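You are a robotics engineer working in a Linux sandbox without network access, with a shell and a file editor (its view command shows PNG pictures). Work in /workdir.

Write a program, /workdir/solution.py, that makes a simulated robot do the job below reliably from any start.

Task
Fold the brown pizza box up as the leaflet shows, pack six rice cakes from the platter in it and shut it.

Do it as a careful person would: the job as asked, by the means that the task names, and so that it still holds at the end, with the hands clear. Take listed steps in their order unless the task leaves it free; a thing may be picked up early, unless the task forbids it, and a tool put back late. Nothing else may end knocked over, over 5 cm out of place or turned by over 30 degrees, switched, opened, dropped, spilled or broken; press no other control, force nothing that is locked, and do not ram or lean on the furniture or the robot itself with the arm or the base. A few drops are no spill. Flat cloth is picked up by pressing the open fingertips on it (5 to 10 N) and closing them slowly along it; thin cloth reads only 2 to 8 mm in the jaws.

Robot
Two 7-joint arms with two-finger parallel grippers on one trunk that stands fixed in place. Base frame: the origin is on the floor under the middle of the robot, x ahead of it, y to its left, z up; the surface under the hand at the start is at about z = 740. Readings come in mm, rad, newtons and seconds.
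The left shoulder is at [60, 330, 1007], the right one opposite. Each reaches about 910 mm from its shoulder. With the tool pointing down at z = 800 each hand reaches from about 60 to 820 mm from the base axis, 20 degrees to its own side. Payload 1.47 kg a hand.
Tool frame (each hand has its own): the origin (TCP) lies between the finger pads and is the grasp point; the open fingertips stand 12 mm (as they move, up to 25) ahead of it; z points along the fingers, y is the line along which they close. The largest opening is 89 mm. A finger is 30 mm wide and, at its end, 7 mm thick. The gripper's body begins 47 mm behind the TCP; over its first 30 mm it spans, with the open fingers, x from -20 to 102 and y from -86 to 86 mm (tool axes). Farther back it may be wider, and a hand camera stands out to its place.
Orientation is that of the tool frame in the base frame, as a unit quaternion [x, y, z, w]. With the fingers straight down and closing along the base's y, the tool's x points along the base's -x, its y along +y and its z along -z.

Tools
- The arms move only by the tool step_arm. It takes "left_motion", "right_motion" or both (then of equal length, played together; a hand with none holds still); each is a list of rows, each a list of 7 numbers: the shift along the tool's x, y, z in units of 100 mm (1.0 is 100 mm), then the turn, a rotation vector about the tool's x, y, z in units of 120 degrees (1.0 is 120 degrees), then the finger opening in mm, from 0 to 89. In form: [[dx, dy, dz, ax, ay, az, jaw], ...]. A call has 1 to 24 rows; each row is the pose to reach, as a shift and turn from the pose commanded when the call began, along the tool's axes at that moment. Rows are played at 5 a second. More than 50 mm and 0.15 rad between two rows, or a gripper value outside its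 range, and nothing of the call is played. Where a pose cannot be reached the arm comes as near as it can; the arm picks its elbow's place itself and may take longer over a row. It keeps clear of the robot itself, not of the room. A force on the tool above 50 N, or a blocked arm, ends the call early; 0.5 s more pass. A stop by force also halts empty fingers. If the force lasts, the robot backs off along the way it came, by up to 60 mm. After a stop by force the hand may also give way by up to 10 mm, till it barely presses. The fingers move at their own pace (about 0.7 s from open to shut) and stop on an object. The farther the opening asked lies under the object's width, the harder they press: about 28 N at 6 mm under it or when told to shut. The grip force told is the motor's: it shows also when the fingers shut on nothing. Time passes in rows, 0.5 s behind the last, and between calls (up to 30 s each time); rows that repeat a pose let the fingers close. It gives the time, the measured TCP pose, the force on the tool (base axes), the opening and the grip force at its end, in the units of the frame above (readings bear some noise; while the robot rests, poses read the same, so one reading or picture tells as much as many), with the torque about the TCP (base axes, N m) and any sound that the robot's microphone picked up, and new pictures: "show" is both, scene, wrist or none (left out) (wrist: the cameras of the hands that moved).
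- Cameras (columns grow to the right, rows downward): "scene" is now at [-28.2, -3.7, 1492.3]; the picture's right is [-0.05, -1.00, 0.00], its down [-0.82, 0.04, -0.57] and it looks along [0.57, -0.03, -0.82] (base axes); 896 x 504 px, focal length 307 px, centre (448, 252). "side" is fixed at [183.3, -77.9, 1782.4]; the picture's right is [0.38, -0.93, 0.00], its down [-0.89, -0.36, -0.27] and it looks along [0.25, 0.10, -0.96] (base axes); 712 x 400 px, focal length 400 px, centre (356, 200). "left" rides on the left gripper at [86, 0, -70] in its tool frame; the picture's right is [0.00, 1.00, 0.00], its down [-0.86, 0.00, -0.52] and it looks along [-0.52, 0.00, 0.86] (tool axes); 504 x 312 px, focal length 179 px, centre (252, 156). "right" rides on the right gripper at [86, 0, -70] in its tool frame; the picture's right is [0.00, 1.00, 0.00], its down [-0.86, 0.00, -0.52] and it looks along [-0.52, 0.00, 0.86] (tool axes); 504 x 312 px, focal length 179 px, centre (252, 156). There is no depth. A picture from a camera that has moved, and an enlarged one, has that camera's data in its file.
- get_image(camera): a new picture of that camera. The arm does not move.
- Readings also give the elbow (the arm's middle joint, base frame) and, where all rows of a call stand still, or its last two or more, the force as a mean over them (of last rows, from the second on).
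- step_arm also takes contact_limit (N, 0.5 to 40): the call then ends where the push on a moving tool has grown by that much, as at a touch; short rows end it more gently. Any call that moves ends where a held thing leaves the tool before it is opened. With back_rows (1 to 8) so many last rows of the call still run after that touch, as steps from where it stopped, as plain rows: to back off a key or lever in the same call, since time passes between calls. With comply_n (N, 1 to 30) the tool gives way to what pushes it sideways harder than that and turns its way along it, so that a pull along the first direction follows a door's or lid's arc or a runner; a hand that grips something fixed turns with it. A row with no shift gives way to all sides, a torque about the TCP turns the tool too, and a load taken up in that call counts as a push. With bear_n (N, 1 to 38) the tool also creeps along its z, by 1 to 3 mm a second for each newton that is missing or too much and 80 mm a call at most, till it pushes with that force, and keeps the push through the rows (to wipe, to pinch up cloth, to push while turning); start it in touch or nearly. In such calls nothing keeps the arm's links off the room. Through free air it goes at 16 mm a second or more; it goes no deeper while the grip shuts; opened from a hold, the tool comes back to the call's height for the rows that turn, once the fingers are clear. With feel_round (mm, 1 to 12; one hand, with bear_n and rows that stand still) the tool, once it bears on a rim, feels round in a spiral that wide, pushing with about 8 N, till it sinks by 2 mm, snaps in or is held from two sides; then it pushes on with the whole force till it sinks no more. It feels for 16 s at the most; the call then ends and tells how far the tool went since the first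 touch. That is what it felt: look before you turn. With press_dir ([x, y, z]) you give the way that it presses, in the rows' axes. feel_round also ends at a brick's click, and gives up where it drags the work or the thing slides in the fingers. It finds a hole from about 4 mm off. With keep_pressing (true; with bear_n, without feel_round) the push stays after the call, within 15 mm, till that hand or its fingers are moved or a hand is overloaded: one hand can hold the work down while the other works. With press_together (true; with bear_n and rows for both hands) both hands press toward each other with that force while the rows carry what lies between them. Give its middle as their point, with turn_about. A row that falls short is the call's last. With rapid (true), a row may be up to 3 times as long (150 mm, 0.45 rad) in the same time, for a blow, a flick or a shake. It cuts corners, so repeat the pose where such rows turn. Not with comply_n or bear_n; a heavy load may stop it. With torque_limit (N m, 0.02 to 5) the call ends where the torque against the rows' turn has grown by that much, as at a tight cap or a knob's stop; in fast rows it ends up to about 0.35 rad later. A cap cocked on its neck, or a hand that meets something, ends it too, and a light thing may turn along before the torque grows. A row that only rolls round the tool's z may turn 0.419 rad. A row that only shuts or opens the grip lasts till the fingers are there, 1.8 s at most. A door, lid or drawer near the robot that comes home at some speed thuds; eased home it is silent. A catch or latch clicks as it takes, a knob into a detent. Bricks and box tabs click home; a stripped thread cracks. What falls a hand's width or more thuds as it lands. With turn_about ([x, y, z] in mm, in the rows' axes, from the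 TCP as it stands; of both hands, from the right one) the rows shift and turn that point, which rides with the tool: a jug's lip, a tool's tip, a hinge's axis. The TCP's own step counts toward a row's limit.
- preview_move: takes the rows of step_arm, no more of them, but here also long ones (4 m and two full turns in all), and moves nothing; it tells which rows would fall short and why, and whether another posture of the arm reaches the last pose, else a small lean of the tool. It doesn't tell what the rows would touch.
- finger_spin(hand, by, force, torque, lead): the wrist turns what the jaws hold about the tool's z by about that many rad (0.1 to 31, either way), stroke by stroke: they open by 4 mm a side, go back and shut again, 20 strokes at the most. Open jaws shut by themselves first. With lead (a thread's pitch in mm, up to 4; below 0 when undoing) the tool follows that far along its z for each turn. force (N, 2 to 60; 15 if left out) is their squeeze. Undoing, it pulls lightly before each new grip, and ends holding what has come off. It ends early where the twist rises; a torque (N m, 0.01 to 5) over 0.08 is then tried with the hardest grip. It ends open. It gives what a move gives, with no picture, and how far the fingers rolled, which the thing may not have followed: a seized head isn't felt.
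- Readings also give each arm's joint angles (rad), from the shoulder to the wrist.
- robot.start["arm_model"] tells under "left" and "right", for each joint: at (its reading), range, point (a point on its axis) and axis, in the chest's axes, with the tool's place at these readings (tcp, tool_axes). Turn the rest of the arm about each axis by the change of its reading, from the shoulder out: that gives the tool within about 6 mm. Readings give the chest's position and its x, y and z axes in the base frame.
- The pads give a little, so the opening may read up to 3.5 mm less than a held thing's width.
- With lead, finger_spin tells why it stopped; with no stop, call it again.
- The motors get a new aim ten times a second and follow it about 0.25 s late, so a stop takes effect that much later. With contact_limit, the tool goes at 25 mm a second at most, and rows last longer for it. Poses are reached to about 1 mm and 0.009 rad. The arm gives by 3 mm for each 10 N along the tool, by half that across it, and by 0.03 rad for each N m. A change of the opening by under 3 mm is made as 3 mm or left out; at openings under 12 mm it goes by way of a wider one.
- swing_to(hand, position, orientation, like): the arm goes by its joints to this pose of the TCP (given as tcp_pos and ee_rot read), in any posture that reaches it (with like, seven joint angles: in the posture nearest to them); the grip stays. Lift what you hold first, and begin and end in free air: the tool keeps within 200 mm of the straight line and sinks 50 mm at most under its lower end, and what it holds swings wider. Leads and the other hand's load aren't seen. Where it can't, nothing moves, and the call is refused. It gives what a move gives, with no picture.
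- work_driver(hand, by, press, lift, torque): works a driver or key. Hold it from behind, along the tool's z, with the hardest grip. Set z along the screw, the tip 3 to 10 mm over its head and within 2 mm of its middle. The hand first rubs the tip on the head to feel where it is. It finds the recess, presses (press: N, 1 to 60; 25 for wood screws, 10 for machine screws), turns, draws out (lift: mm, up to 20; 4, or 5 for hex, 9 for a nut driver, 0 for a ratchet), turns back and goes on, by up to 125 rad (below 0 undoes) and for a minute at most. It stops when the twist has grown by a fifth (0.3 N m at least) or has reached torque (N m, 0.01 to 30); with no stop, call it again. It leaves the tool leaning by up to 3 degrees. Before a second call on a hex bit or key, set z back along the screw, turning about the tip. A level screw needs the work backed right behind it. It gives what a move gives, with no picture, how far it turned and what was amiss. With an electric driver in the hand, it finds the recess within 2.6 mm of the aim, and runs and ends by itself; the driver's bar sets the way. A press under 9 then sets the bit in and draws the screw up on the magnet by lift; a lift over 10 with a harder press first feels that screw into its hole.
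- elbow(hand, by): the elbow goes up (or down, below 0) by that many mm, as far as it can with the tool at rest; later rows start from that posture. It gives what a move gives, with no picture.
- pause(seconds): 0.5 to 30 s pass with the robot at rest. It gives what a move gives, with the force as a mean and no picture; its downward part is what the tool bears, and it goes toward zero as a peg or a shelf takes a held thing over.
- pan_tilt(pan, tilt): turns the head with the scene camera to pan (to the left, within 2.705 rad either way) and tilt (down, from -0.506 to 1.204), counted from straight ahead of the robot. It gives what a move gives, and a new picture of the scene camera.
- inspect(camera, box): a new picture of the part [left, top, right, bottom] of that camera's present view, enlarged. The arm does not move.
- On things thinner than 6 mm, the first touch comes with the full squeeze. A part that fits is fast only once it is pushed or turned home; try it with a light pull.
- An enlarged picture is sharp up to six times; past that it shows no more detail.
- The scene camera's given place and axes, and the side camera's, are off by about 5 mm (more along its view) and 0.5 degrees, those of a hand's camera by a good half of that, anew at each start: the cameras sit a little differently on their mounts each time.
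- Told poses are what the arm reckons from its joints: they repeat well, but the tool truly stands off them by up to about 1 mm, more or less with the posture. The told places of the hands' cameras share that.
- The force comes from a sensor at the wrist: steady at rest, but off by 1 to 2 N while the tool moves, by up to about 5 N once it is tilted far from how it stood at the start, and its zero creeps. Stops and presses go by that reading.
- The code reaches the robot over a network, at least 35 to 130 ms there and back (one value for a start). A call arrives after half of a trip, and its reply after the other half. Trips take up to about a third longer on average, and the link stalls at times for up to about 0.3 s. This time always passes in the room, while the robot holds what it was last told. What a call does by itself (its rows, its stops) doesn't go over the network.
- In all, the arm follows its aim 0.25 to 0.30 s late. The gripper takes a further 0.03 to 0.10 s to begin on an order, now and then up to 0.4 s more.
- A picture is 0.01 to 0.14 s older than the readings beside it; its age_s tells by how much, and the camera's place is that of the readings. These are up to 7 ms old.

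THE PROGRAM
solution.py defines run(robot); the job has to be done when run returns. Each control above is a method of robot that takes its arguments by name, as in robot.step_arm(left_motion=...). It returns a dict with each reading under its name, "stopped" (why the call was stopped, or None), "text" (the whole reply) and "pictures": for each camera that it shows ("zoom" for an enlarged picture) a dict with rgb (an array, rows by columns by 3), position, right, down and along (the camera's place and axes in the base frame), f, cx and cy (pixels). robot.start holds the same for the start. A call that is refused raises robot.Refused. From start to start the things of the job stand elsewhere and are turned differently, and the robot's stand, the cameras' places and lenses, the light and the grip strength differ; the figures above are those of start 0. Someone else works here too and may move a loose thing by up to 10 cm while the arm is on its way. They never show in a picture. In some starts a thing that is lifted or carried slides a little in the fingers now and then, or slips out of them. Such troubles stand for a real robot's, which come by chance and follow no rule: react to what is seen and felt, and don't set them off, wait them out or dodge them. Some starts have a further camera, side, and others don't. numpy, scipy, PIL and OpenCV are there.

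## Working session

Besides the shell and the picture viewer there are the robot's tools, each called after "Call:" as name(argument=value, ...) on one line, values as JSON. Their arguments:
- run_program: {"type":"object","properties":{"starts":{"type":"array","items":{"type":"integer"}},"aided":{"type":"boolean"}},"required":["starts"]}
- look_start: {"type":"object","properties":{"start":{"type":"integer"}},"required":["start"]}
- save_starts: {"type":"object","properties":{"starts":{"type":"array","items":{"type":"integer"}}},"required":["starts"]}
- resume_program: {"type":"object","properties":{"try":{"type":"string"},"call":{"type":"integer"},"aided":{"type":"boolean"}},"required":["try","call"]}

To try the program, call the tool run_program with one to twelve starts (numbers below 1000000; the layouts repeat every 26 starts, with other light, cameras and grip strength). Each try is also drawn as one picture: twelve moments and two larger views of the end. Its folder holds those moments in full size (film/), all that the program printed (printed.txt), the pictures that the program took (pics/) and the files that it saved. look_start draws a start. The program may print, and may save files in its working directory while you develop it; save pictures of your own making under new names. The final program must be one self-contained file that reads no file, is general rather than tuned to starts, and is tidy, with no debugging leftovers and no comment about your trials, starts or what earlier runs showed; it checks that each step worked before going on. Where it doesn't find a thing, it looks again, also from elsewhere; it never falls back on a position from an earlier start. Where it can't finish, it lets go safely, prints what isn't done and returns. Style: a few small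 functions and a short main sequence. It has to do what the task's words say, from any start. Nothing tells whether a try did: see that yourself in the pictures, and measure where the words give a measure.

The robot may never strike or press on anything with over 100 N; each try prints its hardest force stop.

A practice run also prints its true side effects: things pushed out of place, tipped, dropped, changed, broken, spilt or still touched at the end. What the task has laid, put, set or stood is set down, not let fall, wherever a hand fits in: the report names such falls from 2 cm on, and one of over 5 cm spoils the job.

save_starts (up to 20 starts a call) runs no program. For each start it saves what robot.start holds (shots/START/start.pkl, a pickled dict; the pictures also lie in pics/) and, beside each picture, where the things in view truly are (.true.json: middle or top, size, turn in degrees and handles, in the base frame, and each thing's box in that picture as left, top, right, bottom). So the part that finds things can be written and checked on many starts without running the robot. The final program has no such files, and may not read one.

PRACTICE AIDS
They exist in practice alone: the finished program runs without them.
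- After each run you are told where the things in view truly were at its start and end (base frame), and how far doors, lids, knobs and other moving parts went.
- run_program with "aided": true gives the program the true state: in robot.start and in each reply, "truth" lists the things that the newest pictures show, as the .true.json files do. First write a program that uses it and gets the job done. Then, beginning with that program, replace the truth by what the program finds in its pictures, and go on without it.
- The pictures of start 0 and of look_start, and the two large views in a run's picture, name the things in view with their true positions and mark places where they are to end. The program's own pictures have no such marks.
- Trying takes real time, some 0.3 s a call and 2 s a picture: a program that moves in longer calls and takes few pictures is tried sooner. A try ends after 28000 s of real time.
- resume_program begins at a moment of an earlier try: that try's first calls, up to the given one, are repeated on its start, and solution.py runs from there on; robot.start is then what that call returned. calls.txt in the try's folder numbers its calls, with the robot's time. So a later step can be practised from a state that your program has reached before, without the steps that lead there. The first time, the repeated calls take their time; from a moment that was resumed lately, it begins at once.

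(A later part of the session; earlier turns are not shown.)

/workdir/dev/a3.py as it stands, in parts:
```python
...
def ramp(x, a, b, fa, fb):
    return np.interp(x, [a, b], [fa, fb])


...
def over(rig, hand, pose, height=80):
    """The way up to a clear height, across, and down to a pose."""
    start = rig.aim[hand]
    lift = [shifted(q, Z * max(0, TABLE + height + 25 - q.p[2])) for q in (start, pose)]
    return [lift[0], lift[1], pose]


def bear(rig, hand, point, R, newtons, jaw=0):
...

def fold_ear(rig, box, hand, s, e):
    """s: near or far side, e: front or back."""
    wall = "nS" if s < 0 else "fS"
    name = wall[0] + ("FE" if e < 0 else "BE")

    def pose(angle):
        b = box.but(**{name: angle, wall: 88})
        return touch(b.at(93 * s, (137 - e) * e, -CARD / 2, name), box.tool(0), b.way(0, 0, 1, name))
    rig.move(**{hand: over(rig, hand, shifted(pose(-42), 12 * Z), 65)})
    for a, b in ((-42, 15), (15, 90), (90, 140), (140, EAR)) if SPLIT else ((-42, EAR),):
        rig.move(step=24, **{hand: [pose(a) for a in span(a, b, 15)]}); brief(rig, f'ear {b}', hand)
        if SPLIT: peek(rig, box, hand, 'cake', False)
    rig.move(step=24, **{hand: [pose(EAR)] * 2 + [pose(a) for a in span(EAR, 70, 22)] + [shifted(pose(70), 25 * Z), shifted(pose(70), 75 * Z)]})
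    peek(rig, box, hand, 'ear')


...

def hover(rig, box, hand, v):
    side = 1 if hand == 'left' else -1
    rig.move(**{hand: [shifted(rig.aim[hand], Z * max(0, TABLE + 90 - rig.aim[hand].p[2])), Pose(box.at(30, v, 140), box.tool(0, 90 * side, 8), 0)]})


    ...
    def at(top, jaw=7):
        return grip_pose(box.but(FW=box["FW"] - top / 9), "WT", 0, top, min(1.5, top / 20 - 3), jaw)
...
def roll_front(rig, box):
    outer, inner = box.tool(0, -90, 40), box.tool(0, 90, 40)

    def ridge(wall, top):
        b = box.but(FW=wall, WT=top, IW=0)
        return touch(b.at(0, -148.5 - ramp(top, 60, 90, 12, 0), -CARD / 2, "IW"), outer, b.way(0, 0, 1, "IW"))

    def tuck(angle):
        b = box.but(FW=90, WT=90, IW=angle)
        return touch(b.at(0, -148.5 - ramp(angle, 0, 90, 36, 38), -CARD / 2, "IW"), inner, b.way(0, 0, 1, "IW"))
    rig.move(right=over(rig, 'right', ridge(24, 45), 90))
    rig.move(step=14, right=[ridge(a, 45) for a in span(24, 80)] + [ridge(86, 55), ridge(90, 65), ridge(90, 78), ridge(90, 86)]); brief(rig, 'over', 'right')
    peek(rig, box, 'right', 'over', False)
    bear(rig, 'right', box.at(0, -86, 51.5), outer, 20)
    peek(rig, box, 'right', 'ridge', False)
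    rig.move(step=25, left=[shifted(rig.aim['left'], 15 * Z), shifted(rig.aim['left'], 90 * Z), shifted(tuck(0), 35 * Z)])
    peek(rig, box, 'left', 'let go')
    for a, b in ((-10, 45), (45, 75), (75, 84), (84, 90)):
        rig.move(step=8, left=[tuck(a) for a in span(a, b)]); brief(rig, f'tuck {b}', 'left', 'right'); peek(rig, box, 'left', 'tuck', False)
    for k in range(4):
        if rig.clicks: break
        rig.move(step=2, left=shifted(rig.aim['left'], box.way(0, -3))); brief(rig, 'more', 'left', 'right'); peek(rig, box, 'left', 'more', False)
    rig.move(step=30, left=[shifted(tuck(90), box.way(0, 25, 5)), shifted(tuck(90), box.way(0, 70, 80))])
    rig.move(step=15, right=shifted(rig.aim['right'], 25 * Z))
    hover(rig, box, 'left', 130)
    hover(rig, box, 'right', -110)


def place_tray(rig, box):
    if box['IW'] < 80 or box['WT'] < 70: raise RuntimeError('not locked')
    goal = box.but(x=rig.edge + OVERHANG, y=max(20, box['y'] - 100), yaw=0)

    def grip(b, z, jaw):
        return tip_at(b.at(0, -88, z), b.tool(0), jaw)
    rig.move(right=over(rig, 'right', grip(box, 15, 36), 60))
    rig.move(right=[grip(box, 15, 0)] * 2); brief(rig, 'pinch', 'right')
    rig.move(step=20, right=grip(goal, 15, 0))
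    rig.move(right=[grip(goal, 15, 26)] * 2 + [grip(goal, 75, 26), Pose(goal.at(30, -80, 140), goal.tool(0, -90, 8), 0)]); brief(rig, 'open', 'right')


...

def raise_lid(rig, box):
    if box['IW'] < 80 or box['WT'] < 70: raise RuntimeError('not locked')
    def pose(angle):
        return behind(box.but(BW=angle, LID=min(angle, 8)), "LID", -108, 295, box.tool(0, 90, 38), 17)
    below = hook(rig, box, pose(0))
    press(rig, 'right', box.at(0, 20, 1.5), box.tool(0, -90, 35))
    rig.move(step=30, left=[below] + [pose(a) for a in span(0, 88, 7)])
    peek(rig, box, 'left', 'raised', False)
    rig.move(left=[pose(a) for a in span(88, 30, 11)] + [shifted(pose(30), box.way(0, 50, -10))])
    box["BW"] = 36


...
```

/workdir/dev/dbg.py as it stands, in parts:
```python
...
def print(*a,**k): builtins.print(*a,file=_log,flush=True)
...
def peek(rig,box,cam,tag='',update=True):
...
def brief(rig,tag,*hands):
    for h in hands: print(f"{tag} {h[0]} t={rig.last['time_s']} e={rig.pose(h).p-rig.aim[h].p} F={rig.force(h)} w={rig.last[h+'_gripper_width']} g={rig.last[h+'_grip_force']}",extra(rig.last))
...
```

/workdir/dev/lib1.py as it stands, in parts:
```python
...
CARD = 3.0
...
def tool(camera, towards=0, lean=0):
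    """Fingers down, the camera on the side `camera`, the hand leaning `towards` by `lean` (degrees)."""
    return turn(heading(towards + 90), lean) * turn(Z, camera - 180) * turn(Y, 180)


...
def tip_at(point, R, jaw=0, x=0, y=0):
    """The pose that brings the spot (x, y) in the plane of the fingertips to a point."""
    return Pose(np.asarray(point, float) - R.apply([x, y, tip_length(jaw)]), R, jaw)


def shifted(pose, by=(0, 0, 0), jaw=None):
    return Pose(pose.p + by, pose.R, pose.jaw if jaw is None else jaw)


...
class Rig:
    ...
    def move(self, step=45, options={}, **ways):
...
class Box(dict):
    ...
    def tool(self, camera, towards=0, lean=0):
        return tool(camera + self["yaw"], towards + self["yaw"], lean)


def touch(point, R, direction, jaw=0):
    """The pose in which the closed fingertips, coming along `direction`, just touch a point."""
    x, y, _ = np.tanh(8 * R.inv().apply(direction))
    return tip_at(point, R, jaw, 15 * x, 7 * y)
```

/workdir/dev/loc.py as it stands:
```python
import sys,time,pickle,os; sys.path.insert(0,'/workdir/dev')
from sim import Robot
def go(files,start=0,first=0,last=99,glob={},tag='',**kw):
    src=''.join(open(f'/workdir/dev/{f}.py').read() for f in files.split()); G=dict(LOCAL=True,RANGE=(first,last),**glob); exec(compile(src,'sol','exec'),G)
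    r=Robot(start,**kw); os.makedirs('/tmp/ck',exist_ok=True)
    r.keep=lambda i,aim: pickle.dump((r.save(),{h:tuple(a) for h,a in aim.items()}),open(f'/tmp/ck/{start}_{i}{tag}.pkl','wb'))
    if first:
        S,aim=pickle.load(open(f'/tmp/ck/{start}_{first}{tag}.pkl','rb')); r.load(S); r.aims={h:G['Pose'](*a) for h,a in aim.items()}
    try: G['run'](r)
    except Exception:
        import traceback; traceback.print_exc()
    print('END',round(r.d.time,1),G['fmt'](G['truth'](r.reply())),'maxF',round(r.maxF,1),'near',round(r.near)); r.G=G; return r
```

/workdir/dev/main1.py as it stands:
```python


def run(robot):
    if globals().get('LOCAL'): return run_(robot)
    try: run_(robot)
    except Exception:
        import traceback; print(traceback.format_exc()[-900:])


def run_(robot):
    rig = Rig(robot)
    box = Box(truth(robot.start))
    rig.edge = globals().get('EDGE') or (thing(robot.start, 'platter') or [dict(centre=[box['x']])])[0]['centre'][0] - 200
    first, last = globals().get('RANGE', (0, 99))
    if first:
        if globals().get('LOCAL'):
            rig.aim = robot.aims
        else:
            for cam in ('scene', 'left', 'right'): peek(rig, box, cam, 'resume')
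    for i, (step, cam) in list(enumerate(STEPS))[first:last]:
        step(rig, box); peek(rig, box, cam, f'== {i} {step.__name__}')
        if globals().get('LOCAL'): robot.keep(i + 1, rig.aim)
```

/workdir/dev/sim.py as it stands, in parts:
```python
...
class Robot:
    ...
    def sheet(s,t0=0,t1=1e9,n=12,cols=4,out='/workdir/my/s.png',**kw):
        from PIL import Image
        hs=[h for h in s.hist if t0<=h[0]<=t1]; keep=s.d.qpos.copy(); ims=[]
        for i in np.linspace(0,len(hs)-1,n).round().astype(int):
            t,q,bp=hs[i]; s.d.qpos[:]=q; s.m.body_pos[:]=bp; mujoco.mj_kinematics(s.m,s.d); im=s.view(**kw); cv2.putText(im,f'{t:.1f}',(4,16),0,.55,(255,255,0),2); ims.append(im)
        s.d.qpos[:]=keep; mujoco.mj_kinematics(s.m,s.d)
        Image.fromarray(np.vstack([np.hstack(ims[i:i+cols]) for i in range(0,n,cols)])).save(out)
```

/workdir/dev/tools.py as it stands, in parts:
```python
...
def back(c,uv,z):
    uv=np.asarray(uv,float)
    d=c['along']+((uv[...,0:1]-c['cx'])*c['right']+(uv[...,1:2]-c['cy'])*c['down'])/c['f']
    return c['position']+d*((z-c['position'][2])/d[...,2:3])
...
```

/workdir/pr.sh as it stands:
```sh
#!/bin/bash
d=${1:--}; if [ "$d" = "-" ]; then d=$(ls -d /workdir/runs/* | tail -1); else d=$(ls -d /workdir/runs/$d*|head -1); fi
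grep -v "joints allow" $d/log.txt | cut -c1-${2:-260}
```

View /workdir/runs/022_start1/film.png

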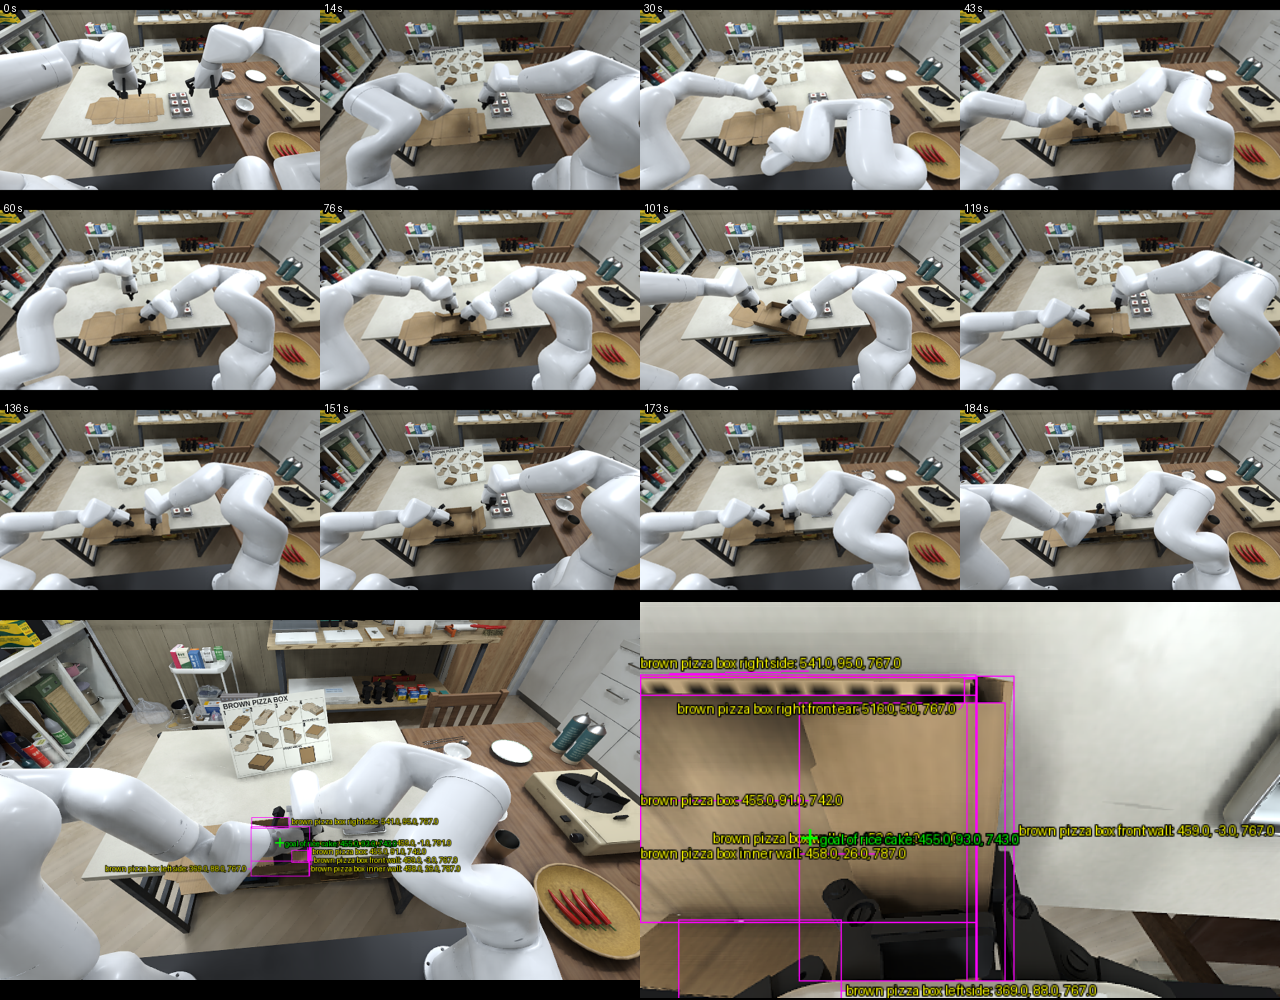

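```bash
cd /workdir; for d in runs/01[5-9]*; do echo "## $d"; cat $d/printed.txt $d/log.txt 2>/dev/null | grep -E "ear" | cut -c1-170 | head -8; done
```

```text
## runs/015_start0
## runs/015_start12
## runs/015_start2
## runs/015_start26
## runs/016_start0
   == 2 fold_near_wall t=43.0: x=350 y=117 yaw=1.0 nS=91 nFE=-38 nBE=-38 fS=13
   ear max t=84.6: x=348 y=119 yaw=2.0 fBE=171 fS=89 nS=91 fFE=-12
   ear t=86.5: x=348 y=119 yaw=2.0 fBE=92 fS=77 nS=91 fFE=-12 nFE=-38
   ear max t=92.2: x=359 y=114 yaw=-2.0 nBE=-30 nS=73 fS=77 fFE=-12
   ear t=94.0: x=359 y=114 yaw=-2.0 nBE=-30 nS=73 fS=77 fFE=-12 nFE=-38
   == 4 back_ears t=94.0: x=359 y=114 yaw=-2.0 nBE=-30 nS=73 fS=77 fFE=-12 nFE=-38
   ear max t=108.5: x=357 y=114 yaw=-2.0 fFE=154 fBE=91 fS=85 nBE=-30 nS=73
   ear t=110.2: x=357 y=114 yaw=-2.0 fBE=91 fFE=86 fS=75 nBE=-30 nS=73
## runs/016_start2
   == 2 fold_near_wall t=63.5: x=505 y=115 yaw=1.0 nS=89 nFE=-20 nBE=-20 fS=13
   ear max t=94.0: x=502 y=118 yaw=2.0 fBE=172 fS=90 fFE=-11 nS=89 nFE=-20
   ear t=95.7: x=502 y=118 yaw=2.0 fBE=95 fS=77 nS=89 fFE=-11 nFE=-20
   ear max t=101.6: x=504 y=117 yaw=2.0 nBE=172 nS=88 fS=77 fFE=-11 nFE=-20
   ear t=103.3: x=504 y=117 yaw=2.0 nBE=94 nS=79 fS=77 fFE=-11 nFE=-20
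   == 4 back_ears t=103.3: x=504 y=117 yaw=2.0 nBE=93 nS=79 fS=77 fFE=-11 nFE=-20
   ear max t=117.8: x=504 y=116 yaw=2.0 fFE=153 fBE=93 fS=88 nBE=92 nS=79
   ear t=119.5: x=504 y=116 yaw=2.0 fBE=93 fFE=85 nBE=92 fS=75 nS=79
## runs/017_start2
   == 2 fold_near_wall t=47.1: x=517 y=114 yaw=2.0 nS=81 fS=12
   ear t=78.1: x=516 y=117 yaw=2.0 fBE=86 fS=84 nS=81 fFE=-4
   ear t=85.2: x=517 y=117 yaw=2.0 nBE=88 fS=84 nS=81 fFE=-4
   == 4 back_ears t=85.2: x=517 y=117 yaw=2.0 nBE=87 fS=84 nS=81 fFE=-4
   ear t=102.0: x=518 y=115 yaw=2.0 fFE=76 fBE=86 nBE=87 fS=84 nS=81
   ear t=108.9: x=520 y=116 yaw=2.0 nFE=76 fBE=86 nBE=87 nS=81 fS=84
   == 5 front_ears t=108.9: x=520 y=116 yaw=2.0 nFE=75 fBE=86 nBE=87 nS=81 fS=84
## runs/018_start2
   ear t=121.4: x=523 y=116 yaw=2.0 fFE=91 nBE=87 fBE=86 fS=84 nS=81
   ear t=129.0: x=525 y=118 yaw=2.0 nFE=90 nBE=87 fBE=86 nS=81 fS=84
   == 5 front_ears t=129.0: x=525 y=118 yaw=2.0 nFE=90 nBE=87 fBE=86 nS=81 fS=84
## runs/019_start2
   ear t=134.7: x=515 y=128 yaw=10.0 fFE=77 nBE=87 fBE=86 nS=81 fS=75
   ear t=143.2: x=515 y=126 yaw=10.0 nFE=90 nBE=87 fBE=86 nS=81 fS=75
   == 5 front_ears t=143.2: x=515 y=126 yaw=10.0 nFE=90 nBE=87 fBE=86 nS=81 fS=75
```

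```bash
cd /workdir; ./pr.sh 022_start7 600 | tail -32 | grep -E "SHORT|line"; tail -5 runs/022_start7/calls.txt; cat runs/022_start7/printed.txt | head; ls runs/022_start7/film
```

```text
SHORT/STOP ['left'] stopped in row 14 (left hand): the force on the tool passed its limit at 54 N (the readings are from after the stop); the commanded pose is now the measured one [array([12. , -9.9,  0.3])] ['stops so far: 1, the hardest at 54 N']
  File "solution.py", line 340, in back_ears
  File "solution.py", line 327, in fold_ear
  File "solution.py", line 93, in move
55 81.8 s step_arm
56 87.3 s step_arm
57 88.4 s step_arm
58 90.8 s step_arm
59 94.1 s step_arm
00_0s.png
01_7s.png
02_14s.png
03_24s.png
04_33s.png
05_42s.png
06_50s.png
07_60s.png
08_67s.png
09_79s.png
10_87s.png
11_94s.png
```

View /workdir/runs/022_start7/film.png

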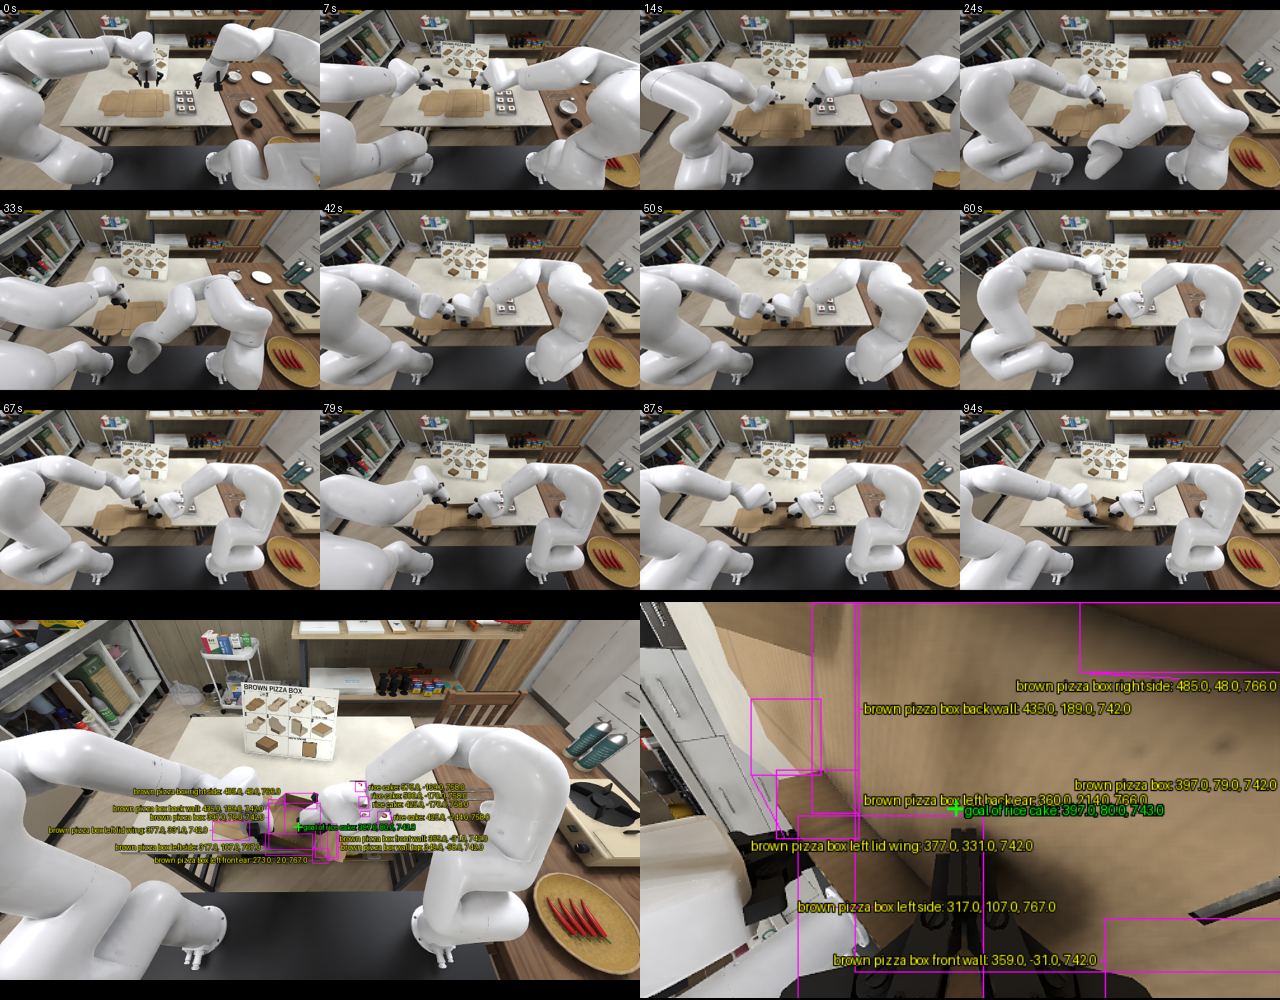

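```bash
cd /workdir/dev; python3 - <<'E'
import re
s=open('a3.py').read()
a=s.index('def fold_ear'); b=s.index('def hover')
s=s[:a]+'''def fold_ear(rig, box, hand, s, e):
    """s: near or far side, e: front or back."""
    def spot(inward, beyond, jaw, z=7):
        return tip_at(box.at(s * (86.5 - inward + jaw / 2), e * (88 + beyond), z), box.tool(90 * e), jaw)
    way = [spot(-48, 48, 0), spot(-10, 53, 0), spot(15, 44, 0), spot(28, 28, 0), spot(32, 22, 20), spot(34, 17, 50), spot(35, 3, 50), spot(33, -2, 40), spot(30, -8, 33), spot(20, -18, 23)]
    rig.move(**{hand: over(rig, hand, shifted(way[0], 12 * Z), 60)})
    rig.move(step=26, **{hand: way + [spot(8, -24, 10)] * 4}); brief(rig, 'pinched', hand)
    rig.move(step=26, **{hand: [spot(24, -20, 28), spot(38, -16, 43), spot(38, -16, 43, 62)]})
    peek(rig, box, hand, 'ear')


'''+s[b:]
open('a3.py','w').write(s)
E
cat > t1.py <<'E'
from loc import *
import sys
r=go('lib1 dbg a3 main1',int(sys.argv[1]),int(sys.argv[2]),int(sys.argv[3]))
if len(sys.argv)>4: eval('r.sheet('+sys.argv[4]+')')
E
time python3 t1.py 17 5 10 2>&1 | cut -c1-200 | grep -v "hands 0 mm"
```

```text
pinched l t=75.4 e=[-1.  1.  0.] F=[-2.4  2.2  0. ] w=10.5 g=2.9 
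   ear t=77.0: x=405 y=66 yaw=1.2 nS=82 fS=83 fBE=87
pinched l t=82.8 e=[0.8 1.  0. ] F=[2.2 2.3 0. ] w=10.5 g=2.9 
   ear t=84.3: x=405 y=65 yaw=1.1 nS=82 fS=83 nBE=87 fBE=87
   == 5 back_ears t=87.4: x=405 y=66 yaw=1.1 nS=82 fS=83 nBE=87 fBE=87
   shifted t=95.7: x=401 y=66 yaw=0.6 nS=82 fS=83 nBE=87 fBE=87
press left [-0.   0.9 25.2]
   held t=100.7: x=401 y=66 yaw=0.6 nS=82 fS=83 nBE=87 fBE=87
pinched r t=107.7 e=[-1.  -0.9  0. ] F=[-2.4 -2.2  0. ] w=10.5 g=2.9 
   ear t=109.2: x=400 y=66 yaw=0.4 nS=82 fS=83 fFE=89 nBE=87 fBE=87
pinched r t=115.0 e=[ 1.  -0.9  0. ] F=[ 2.3 -2.2  0.1] w=10.5 g=2.9 
   ear t=116.6: x=401 y=67 yaw=0.6 nS=82 fS=83 nFE=89 fFE=89 nBE=87 fBE=87
   == 6 front_ears t=119.6: x=401 y=67 yaw=0.6 nS=82 fS=83 nFE=89 fFE=89 nBE=87 fBE=87
   raised t=125.4: x=407 y=67 yaw=3.8 nS=82 fS=83 nFE=92 fFE=92 nBE=87 fBE=87 FW=91 WT=5 IW=3
   == 7 raise_front t=129.0: x=407 y=67 yaw=3.9 nS=82 fS=83 nFE=89 fFE=89 nBE=87 fBE=87 FW=42
  [sim 134.2] right fingers curl [0, 11]
   max t=136.5: x=406 y=67 yaw=3.9 nS=82 fS=83 nFE=89 fFE=89 nBE=87 fBE=87 FW=31 WT=83 IW=11
max r t=136.5 e=[0.  0.  3.1] F=[-0.  -0.9  8.3] w=7.7 g=4.0 
  [sim 137.2] right fingers curl [0, 11]
   == 8 crease_front t=139.4: x=406 y=67 yaw=3.9 nS=82 fS=83 nFE=89 fFE=89 nBE=87 fBE=87 FW=38 WT=42
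over r t=144.8 e=[ 0.1 -1.   4.7] F=[ 0.2 -2.6 11.6] w=-0.3 g=16 
   over t=144.8: x=406 y=67 yaw=3.9 nS=84 fS=84 nFE=93 fFE=92 nBE=87 fBE=87 FW=88 WT=65 IW=3
press right [-0.2  2.9 19. ]
   ridge t=146.8: x=406 y=67 yaw=3.9 nS=90 fS=90 nFE=89 fFE=89 nBE=87 fBE=87 FW=83 WT=99 IW=7
   let go t=149.1: x=406 y=67 yaw=3.9 nS=90 fS=90 nFE=89 fFE=89 nBE=87 fBE=87 FW=83 WT=98 IW=8
  [sim 150.2] hands 14 mm apart: leftt1 rightc0
tuck 45 l t=152.1 e=[-0.   0.6  2.3] F=[-0.1  1.5  5.2] w=-0.3 g=16 
tuck 45 r t=152.1 e=[-0.1  2.3 12.1] F=[-0.6  5.4 30.2] w=-0.3 g=16 
   tuck t=152.1: x=406 y=66 yaw=3.9 nS=90 fS=90 nFE=89 fFE=89 nBE=87 fBE=87 FW=87 WT=95 IW=38
tuck 75 l t=153.7 e=[-0.2  1.9  1.8] F=[-0.3  4.5  4.4] w=-0.3 g=16 
tuck 75 r t=153.7 e=[-0.   1.4 11.6] F=[-0.2  3.4 29.1] w=-0.3 g=16 
   tuck t=153.7: x=406 y=65 yaw=4.0 tilt=3 nS=90 fS=90 nFE=89 fFE=89 nBE=87 fBE=87 FW=89 WT=103 IW=55 BW=-3 LID=-2
tuck 84 l t=155.0 e=[-0.2  2.3  1. ] F=[-0.5  5.5  2.4] w=-0.3 g=16 
tuck 84 r t=155.0 e=[-0.   1.  11.6] F=[-0.1  2.6 29. ] w=-0.3 g=16 
   tuck t=155.0: x=406 y=64 yaw=4.0 tilt=3 nS=90 fS=90 nFE=89 fFE=89 nBE=87 fBE=87 FW=89 WT=103 IW=63 BW=-3 LID=-2
tuck 90 l t=156.0 e=[-0.2  2.4  0.4] F=[-0.5  5.9  1.2] w=-0.3 g=16 
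tuck 90 r t=156.0 e=[-0.   1.  11.5] F=[-0.1  2.4 28.7] w=-0.3 g=16 
   tuck t=156.0: x=406 y=63 yaw=4.1 tilt=3 nS=90 fS=90 nFE=89 fFE=89 nBE=87 fBE=87 FW=89 WT=103 IW=68 BW=-3 LID=-2
more l t=157.1 e=[-0.1  2.4  0.1] F=[-0.5  6.   0.4] w=-0.3 g=16 
more r t=157.1 e=[-0.   1.  11.4] F=[-0.2  2.5 28.6] w=-0.3 g=16 
   more t=157.1: x=406 y=63 yaw=4.1 tilt=2 nS=90 fS=90 nFE=89 fFE=89 nBE=87 fBE=87 FW=89 WT=103 IW=71 BW=-3 LID=-2
SOUND 158.1 ['sound: click']
more l t=158.1 e=[-0.1  1.4  0.1] F=[-0.3  3.6  0.1] w=-0.3 g=16 ['sound: click']
more r t=158.1 e=[-0.   1.3 11.5] F=[-0.2  3.1 28.8] w=-0.3 g=16 ['sound: click']
   more t=158.1: x=406 y=62 yaw=4.1 tilt=2 nS=90 fS=90 nFE=89 fFE=89 nBE=87 fBE=87 FW=89 WT=101 IW=79 BW=-2
   == 9 roll_front t=163.8: x=406 y=62 yaw=4.2 nS=89 fS=89 nFE=89 fFE=89 nBE=87 fBE=87 FW=89 WT=94 IW=85
END 163.9 x=406 y=62 yaw=4.2 nS=89 fS=89 nFE=89 fFE=89 nBE=87 fBE=87 FW=89 WT=94 IW=85 maxF 32.9 near 0
real	0m27.559s
user	0m27.382s
sys	0m0.160s
```

```bash
cd /workdir/dev; python3 t1.py 17 9 10 "142,160,12,4,az=184,el=12,dist=700,at=(405,-10,790),f=1300" 2>&1 | tail -1 | cut -c1-200
```

```text
END 163.9 x=406 y=62 yaw=4.2 nS=89 fS=89 nFE=89 fFE=89 nBE=87 fBE=87 FW=89 WT=94 IW=85 maxF 32.9 near 0
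```

View /workdir/my/s.png

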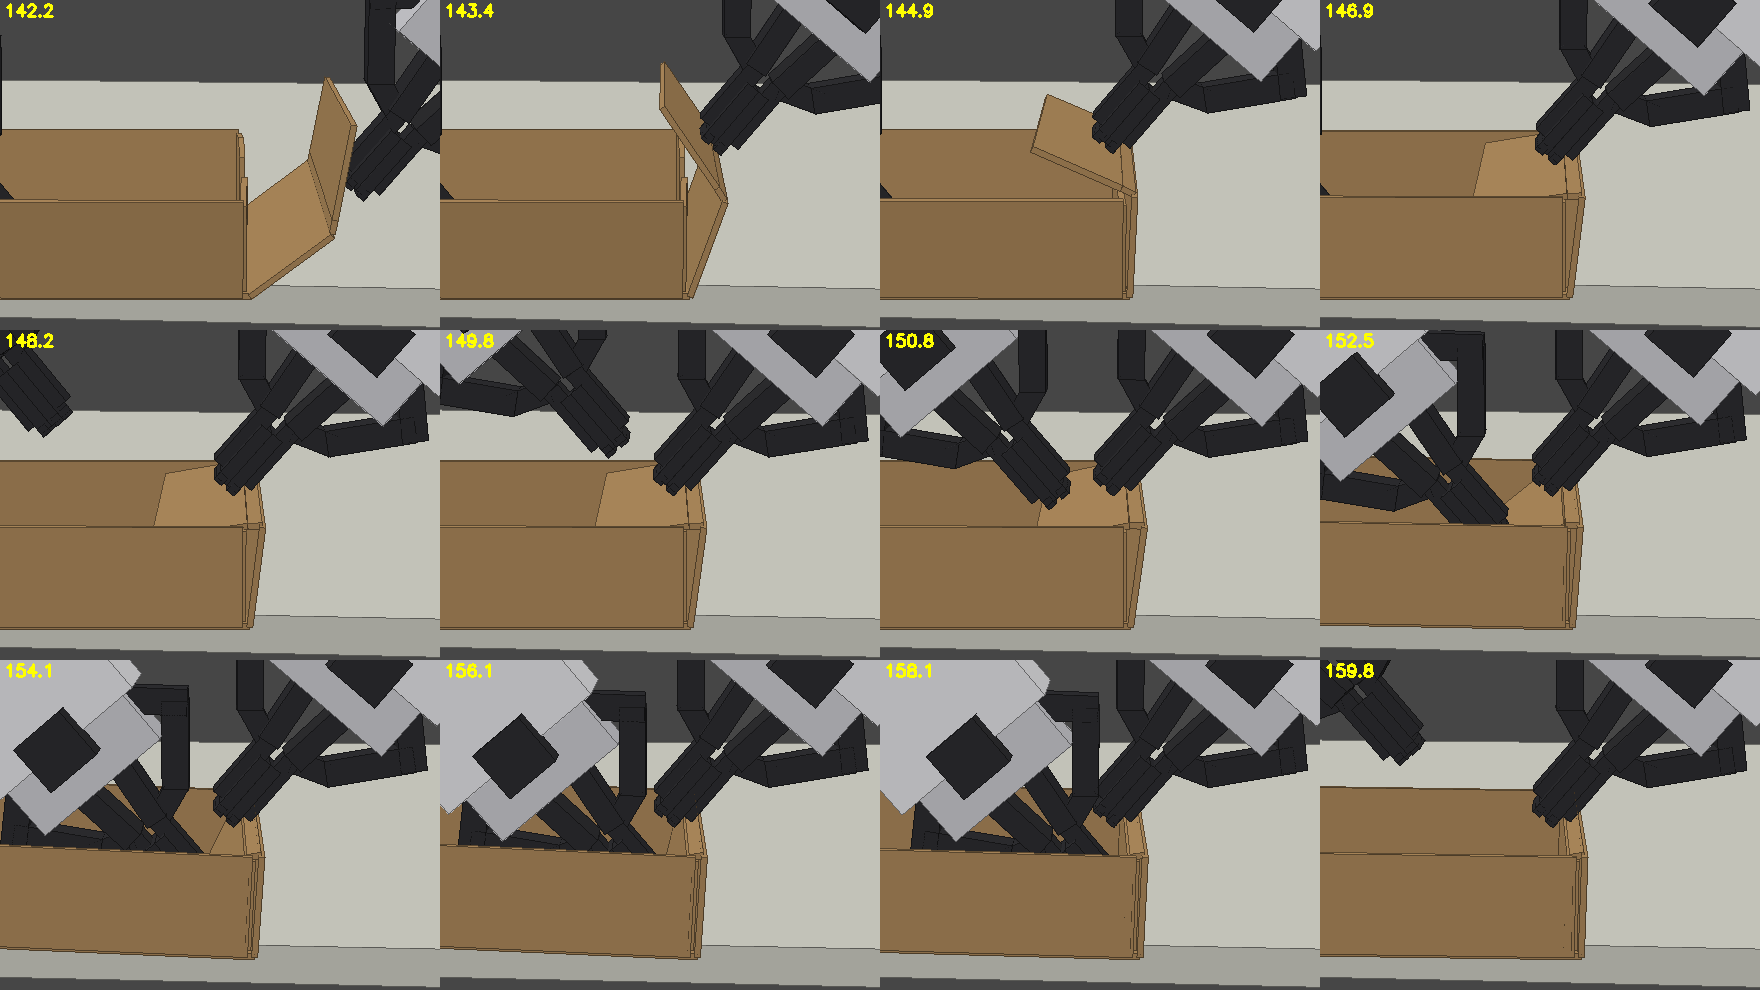

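```bash
cd /workdir/dev; python3 - <<'E'
s=open('a3.py').read()
s=s.replace('''touch(b.at(0, -148.5 - ramp(top, 60, 90, 12, 0), -CARD / 2, "IW"), outer''','''touch(b.at(16, -148.5 - ramp(top, 60, 90, 12, 0), -CARD / 2, "IW"), outer''')
s=s.replace('''touch(b.at(0, -148.5 - ramp(angle, 0, 90, 36, 38), -CARD / 2, "IW"), inner''','''touch(b.at(-16, -148.5 - ramp(angle, 0, 90, 36, 38), -CARD / 2, "IW"), inner''')
s=s.replace("bear(rig, 'right', box.at(0, -86, 51.5), outer, 20)","bear(rig, 'right', box.at(16, -85.5, 51.5), outer, 20)")
open('a3.py','w').write(s)
E
time python3 t1.py 17 9 99 2>&1 | cut -c1-200 | grep -v "hands 0 mm" | grep -v -E "^(tuck|   tuck|more|   more|   cake)" | sed -e 's/nS=[0-9]* fS=[0-9]* nFE=[0-9]* fFE=[0-9]*//'
```

```text
over r t=144.9 e=[ 0.1 -1.   4.7] F=[ 0.2 -2.6 11.6] w=-0.3 g=16 
   over t=144.9: x=406 y=67 yaw=3.9  nBE=87 fBE=87 FW=88 WT=65 IW=3
press right [-0.2  3.4 18.9]
   ridge t=146.9: x=406 y=67 yaw=3.9  nBE=87 fBE=87 FW=84 WT=99 IW=7
   let go t=149.1: x=406 y=67 yaw=3.9  nBE=87 fBE=87 FW=84 WT=99 IW=9
  [sim 149.8] hands 19 mm apart: leftt1 rightc0
  [sim 150.0] hands 16 mm apart: leftt1 rightc0
  [sim 154.1] hands 18 mm apart: lefto1 rightt0
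  [sim 156.4] hands 11 mm apart: lefto1 rightt0
SOUND 158.1 ['sound: click']
   == 9 roll_front t=163.9: x=406 y=61 yaw=4.2  nBE=87 fBE=87 FW=89 WT=94 IW=85
pinch r t=166.3 e=[-0.   0.1  0.2] F=[-0.   0.3  0.5] w=9.6 g=16 
open r t=169.2 e=[-0.2  0.  -0.2] F=[0. 0. 0.] w=-0.3 g=16 
   == 10 place_tray t=169.2: x=398 y=21 yaw=0.0  nBE=87 fBE=87 FW=89 WT=94 IW=85
press right [-0.  -0.7 25.4]
   raised t=178.7: x=398 y=20 yaw=0.1  nBE=89 fBE=89 FW=89 WT=93 IW=87 BW=86 LID=11
   == 11 raise_lid t=181.1: x=398 y=20 yaw=0.1  nBE=87 fBE=87 FW=89 WT=93 IW=87 BW=37 LID=-2
down r t=188.3 e=[ 0.4 -2.1 10.4] F=[ 1.  -5.  25.6] w=-0.3 g=16 
   down t=188.3: x=393 y=20 yaw=-1.4 tilt=35  nBE=87 fBE=87 FW=89 WT=92 IW=87 BW=35 fW=37
   held t=192.5: x=392 y=19 yaw=-1.5 tilt=35  nBE=87 fBE=87 FW=89 WT=92 IW=87 BW=35 fW=179
max l t=192.5 e=[0.6 0.1 2.4] F=[1.4 0.1 6. ] w=-0.3 g=16 
   == 12 fold_far_wing t=195.5: x=392 y=20 yaw=-1.5 tilt=35  nBE=87 fBE=87 FW=89 WT=92 IW=87 BW=35 fW=94
   held t=203.5: x=393 y=19 yaw=-1.4 tilt=35  nBE=87 fBE=87 FW=89 WT=92 IW=87 BW=35 nW=179 fW=94
max l t=203.5 e=[-0.6  0.   2.4] F=[-1.4  0.1  6.2] w=-0.3 g=16 
   == 13 fold_near_wing t=206.7: x=393 y=19 yaw=-1.4 tilt=35  nBE=87 fBE=87 FW=89 WT=92 IW=87 BW=35 nW=94 fW=94
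  [sim 213.4] hands 19 mm apart: leftt1 rightc0
   held t=222.1: x=393 y=18 yaw=-1.4 tilt=35  nBE=87 fBE=87 FW=89 WT=92 IW=87 BW=35 nW=94 fW=94 FL=178
max l t=222.1 e=[0.  0.1 2.9] F=[0.  0.5 7.2] w=-0.3 g=16 
  [sim 222.4] hands 12 mm apart: leftc1 rightc0
   == 14 fold_flap t=224.9: x=393 y=18 yaw=-1.4 tilt=35  nBE=87 fBE=87 FW=89 WT=92 IW=87 BW=35 nW=94 fW=94 FL=96
   before t=229.7: x=393 y=16 yaw=-1.3  nBE=87 fBE=87 FW=89 WT=93 IW=87 BW=33 LID=-2 nW=94 fW=94 FL=96
grip 43 r t=232.7 e=[0. 0. 0.] F=[ 0.  -0.   0.2] w=43.9 g=5.2 
set r t=236.4 e=[ 0.  -0.  -0.1] F=[-0.   0.  -0.5] w=43.9 g=5.2 
grip 42.5 r t=241.0 e=[0.  0.  0.1] F=[-0.  -0.   0.2] w=43.8 g=7.9 
set r t=244.0 e=[ 0. -0. -0.] F=[-0.   0.  -0.5] w=43.8 g=7.8 
grip 42 r t=248.8 e=[0.  0.  0.1] F=[-0.  -0.   0.2] w=43.7 g=10.5 
set r t=252.6 e=[ 0.   0.  -0.1] F=[-0.   0.  -0.5] w=43.7 g=10.5 
grip 41.5 r t=257.3 e=[0.  0.  0.1] F=[-0.  -0.   0.2] w=43.7 g=13.1 
set r t=260.4 e=[ 0. -0. -0.] F=[-0.   0.  -0.5] w=43.7 g=13.1 
grip 41 r t=265.5 e=[0.  0.  0.1] F=[-0.  -0.   0.3] w=43.6 g=15.7 
set r t=269.5 e=[ 0.1  0.  -0.1] F=[-0.   0.  -0.5] w=43.6 g=15.7 
grip 42 r t=274.3 e=[0.  0.  0.1] F=[-0.  -0.   0.2] w=43.7 g=10.5 
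set r t=277.5 e=[ 0.   0.  -0.1] F=[-0.   0.  -0.5] w=43.7 g=10.5 
[([345.3, 54.9, 757.0], np.float64(-91.3)), ([343.7, -15.1, 757.0], np.float64(-91.3)), ([394.3, 53.8, 757.0], np.float64(-91.3)), ([392.7, -16.2, 757.0], np.float64(-91.3)), ([443.3, 52.7, 757.0], np
   == 15 pack t=278.7: x=393 y=16 yaw=-1.3  nBE=87 fBE=87 FW=89 WT=93 IW=87 BW=34 LID=-2 nW=94 fW=94 FL=96
press right [-0.   0.  19.4]
   up t=286.9: x=393 y=16 yaw=-1.3  nBE=89 fBE=89 FW=89 WT=97 IW=82 BW=86 LID=11 nW=94 fW=94 FL=96
up l t=286.9 e=[-0.   0.7 -0.2] F=[ 0.   1.2 -0.4] w=-0.3 g=16 
SOUND 294.7 ['sound: click']
home l t=294.7 e=[0.  0.2 4.1] F=[ 0.   0.4 10.3] w=-0.3 g=16 ['sound: click']
   home t=294.7: x=393 y=15 yaw=-1.3  nBE=89 fBE=89 FW=89 WT=93 IW=87 BW=90 LID=90 nW=94 fW=94 FL=96
off l t=296.1 e=[ 0.  -0.  -0.1] F=[0. 0. 0.] w=-0.3 g=16 
   off t=296.1: x=393 y=15 yaw=-1.3  nBE=89 fBE=89 FW=89 WT=93 IW=87 BW=90 LID=90 nW=94 fW=94 FL=96
   == 16 shut t=297.3: x=393 y=15 yaw=-1.3  nBE=89 fBE=89 FW=89 WT=93 IW=87 BW=90 LID=90 nW=94 fW=94 FL=96
Traceback (most recent call last):
  File "/workdir/dev/loc.py", line 9, in go
    try: G['run'](r)
         ~~~~~~~~^^^
  File "sol", line 555, in run
  File "sol", line 572, in run_
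  File "sol", line 522, in put_back
AttributeError: 'Rig' object has no attribute 'home'
END 297.4 x=393 y=15 yaw=-1.3  nBE=89 fBE=89 FW=89 WT=93 IW=87 BW=90 LID=90 nW=94 fW=94 FL=96 maxF 32.9 near 0
real	0m33.252s
user	0m33.361s
sys	0m0.085s
```

```bash
cd /workdir/dev; python3 - <<'E'
s=open('a3.py').read()
s=s.replace("""def place_tray(rig, box):
    if box['IW'] < 80 or box['WT'] < 70: raise RuntimeError('not locked')
""","""def place_tray(rig, box):
    if box['IW'] < 60 and not rig.clicks: return print('NOT LOCKED')
""")
s=s.replace("""def raise_lid(rig, box):
    if box['IW'] < 80 or box['WT'] < 70: raise RuntimeError('not locked')
""","""def raise_lid(rig, box):
""")
s=s.replace("for k in range(4):\n        if rig.clicks: break","for k in range(5):\n        if rig.clicks: break")
open('a3.py','w').write(s)
E
(time python3 t1.py 0 0 99) 2>&1 | cut -c1-150 | grep -v "hands 0 mm" | grep -E "sim|END|==  ?(4|6|9|14|17)|Err|SHORT|real"; cd ..; cat dev/lib1.py dev/dbg.py dev/a3.py dev/main1.py > solution.py
```

```text
  [sim 34.1] hands 20 mm apart: leftk1 rightcam
  [sim 42.9] hands 20 mm apart: leftk1 rightcam
   == 4 fold_far_wall t=68.7: x=355 y=117 yaw=1.0 nS=82 fS=83
   == 6 front_ears t=119.7: x=352 y=117 yaw=0.1 nS=82 fS=83 nFE=90 fFE=89 nBE=90 fBE=87
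  [sim 134.3] right fingers curl [0, 11]
  [sim 137.3] right fingers curl [0, 11]
  [sim 149.9] hands 19 mm apart: leftt1 rightc0
  [sim 150.1] hands 16 mm apart: leftt1 rightc0
  [sim 154.2] hands 18 mm apart: lefto1 rightt0
  [sim 156.5] hands 11 mm apart: lefto1 rightt0
   == 9 roll_front t=163.9: x=357 y=112 yaw=3.7 nS=89 fS=89 nFE=89 fFE=89 nBE=90 fBE=87 FW=89 WT=94 IW=85
  [sim 176.9] leftcam touches FL 0.8 N
  [sim 177.1] leftcam touches FL 2.6 N
  [sim 213.9] hands 19 mm apart: leftt1 rightc0
  [sim 222.9] hands 12 mm apart: leftc1 rightc0
   == 14 fold_flap t=225.4: x=343 y=18 yaw=-1.4 tilt=35 nS=89 fS=89 nFE=89 fFE=89 nBE=90 fBE=87 FW=89 WT=92 IW=87 BW=35 nW=94 fW=94 FL=95
   == 17 put_back t=302.4: x=457 y=116 yaw=-0.0 nS=89 fS=89 nFE=89 fFE=89 nBE=90 fBE=89 FW=89 WT=93 IW=87 BW=90 LID=90 nW=94 fW=94 FL=95
END 302.4 x=457 y=116 yaw=-0.0 nS=89 fS=89 nFE=89 fFE=89 nBE=90 fBE=89 FW=89 WT=93 IW=87 BW=90 LID=90 nW=94 fW=94 FL=95 maxF 32.4 near 0
real	1m1.749s
```

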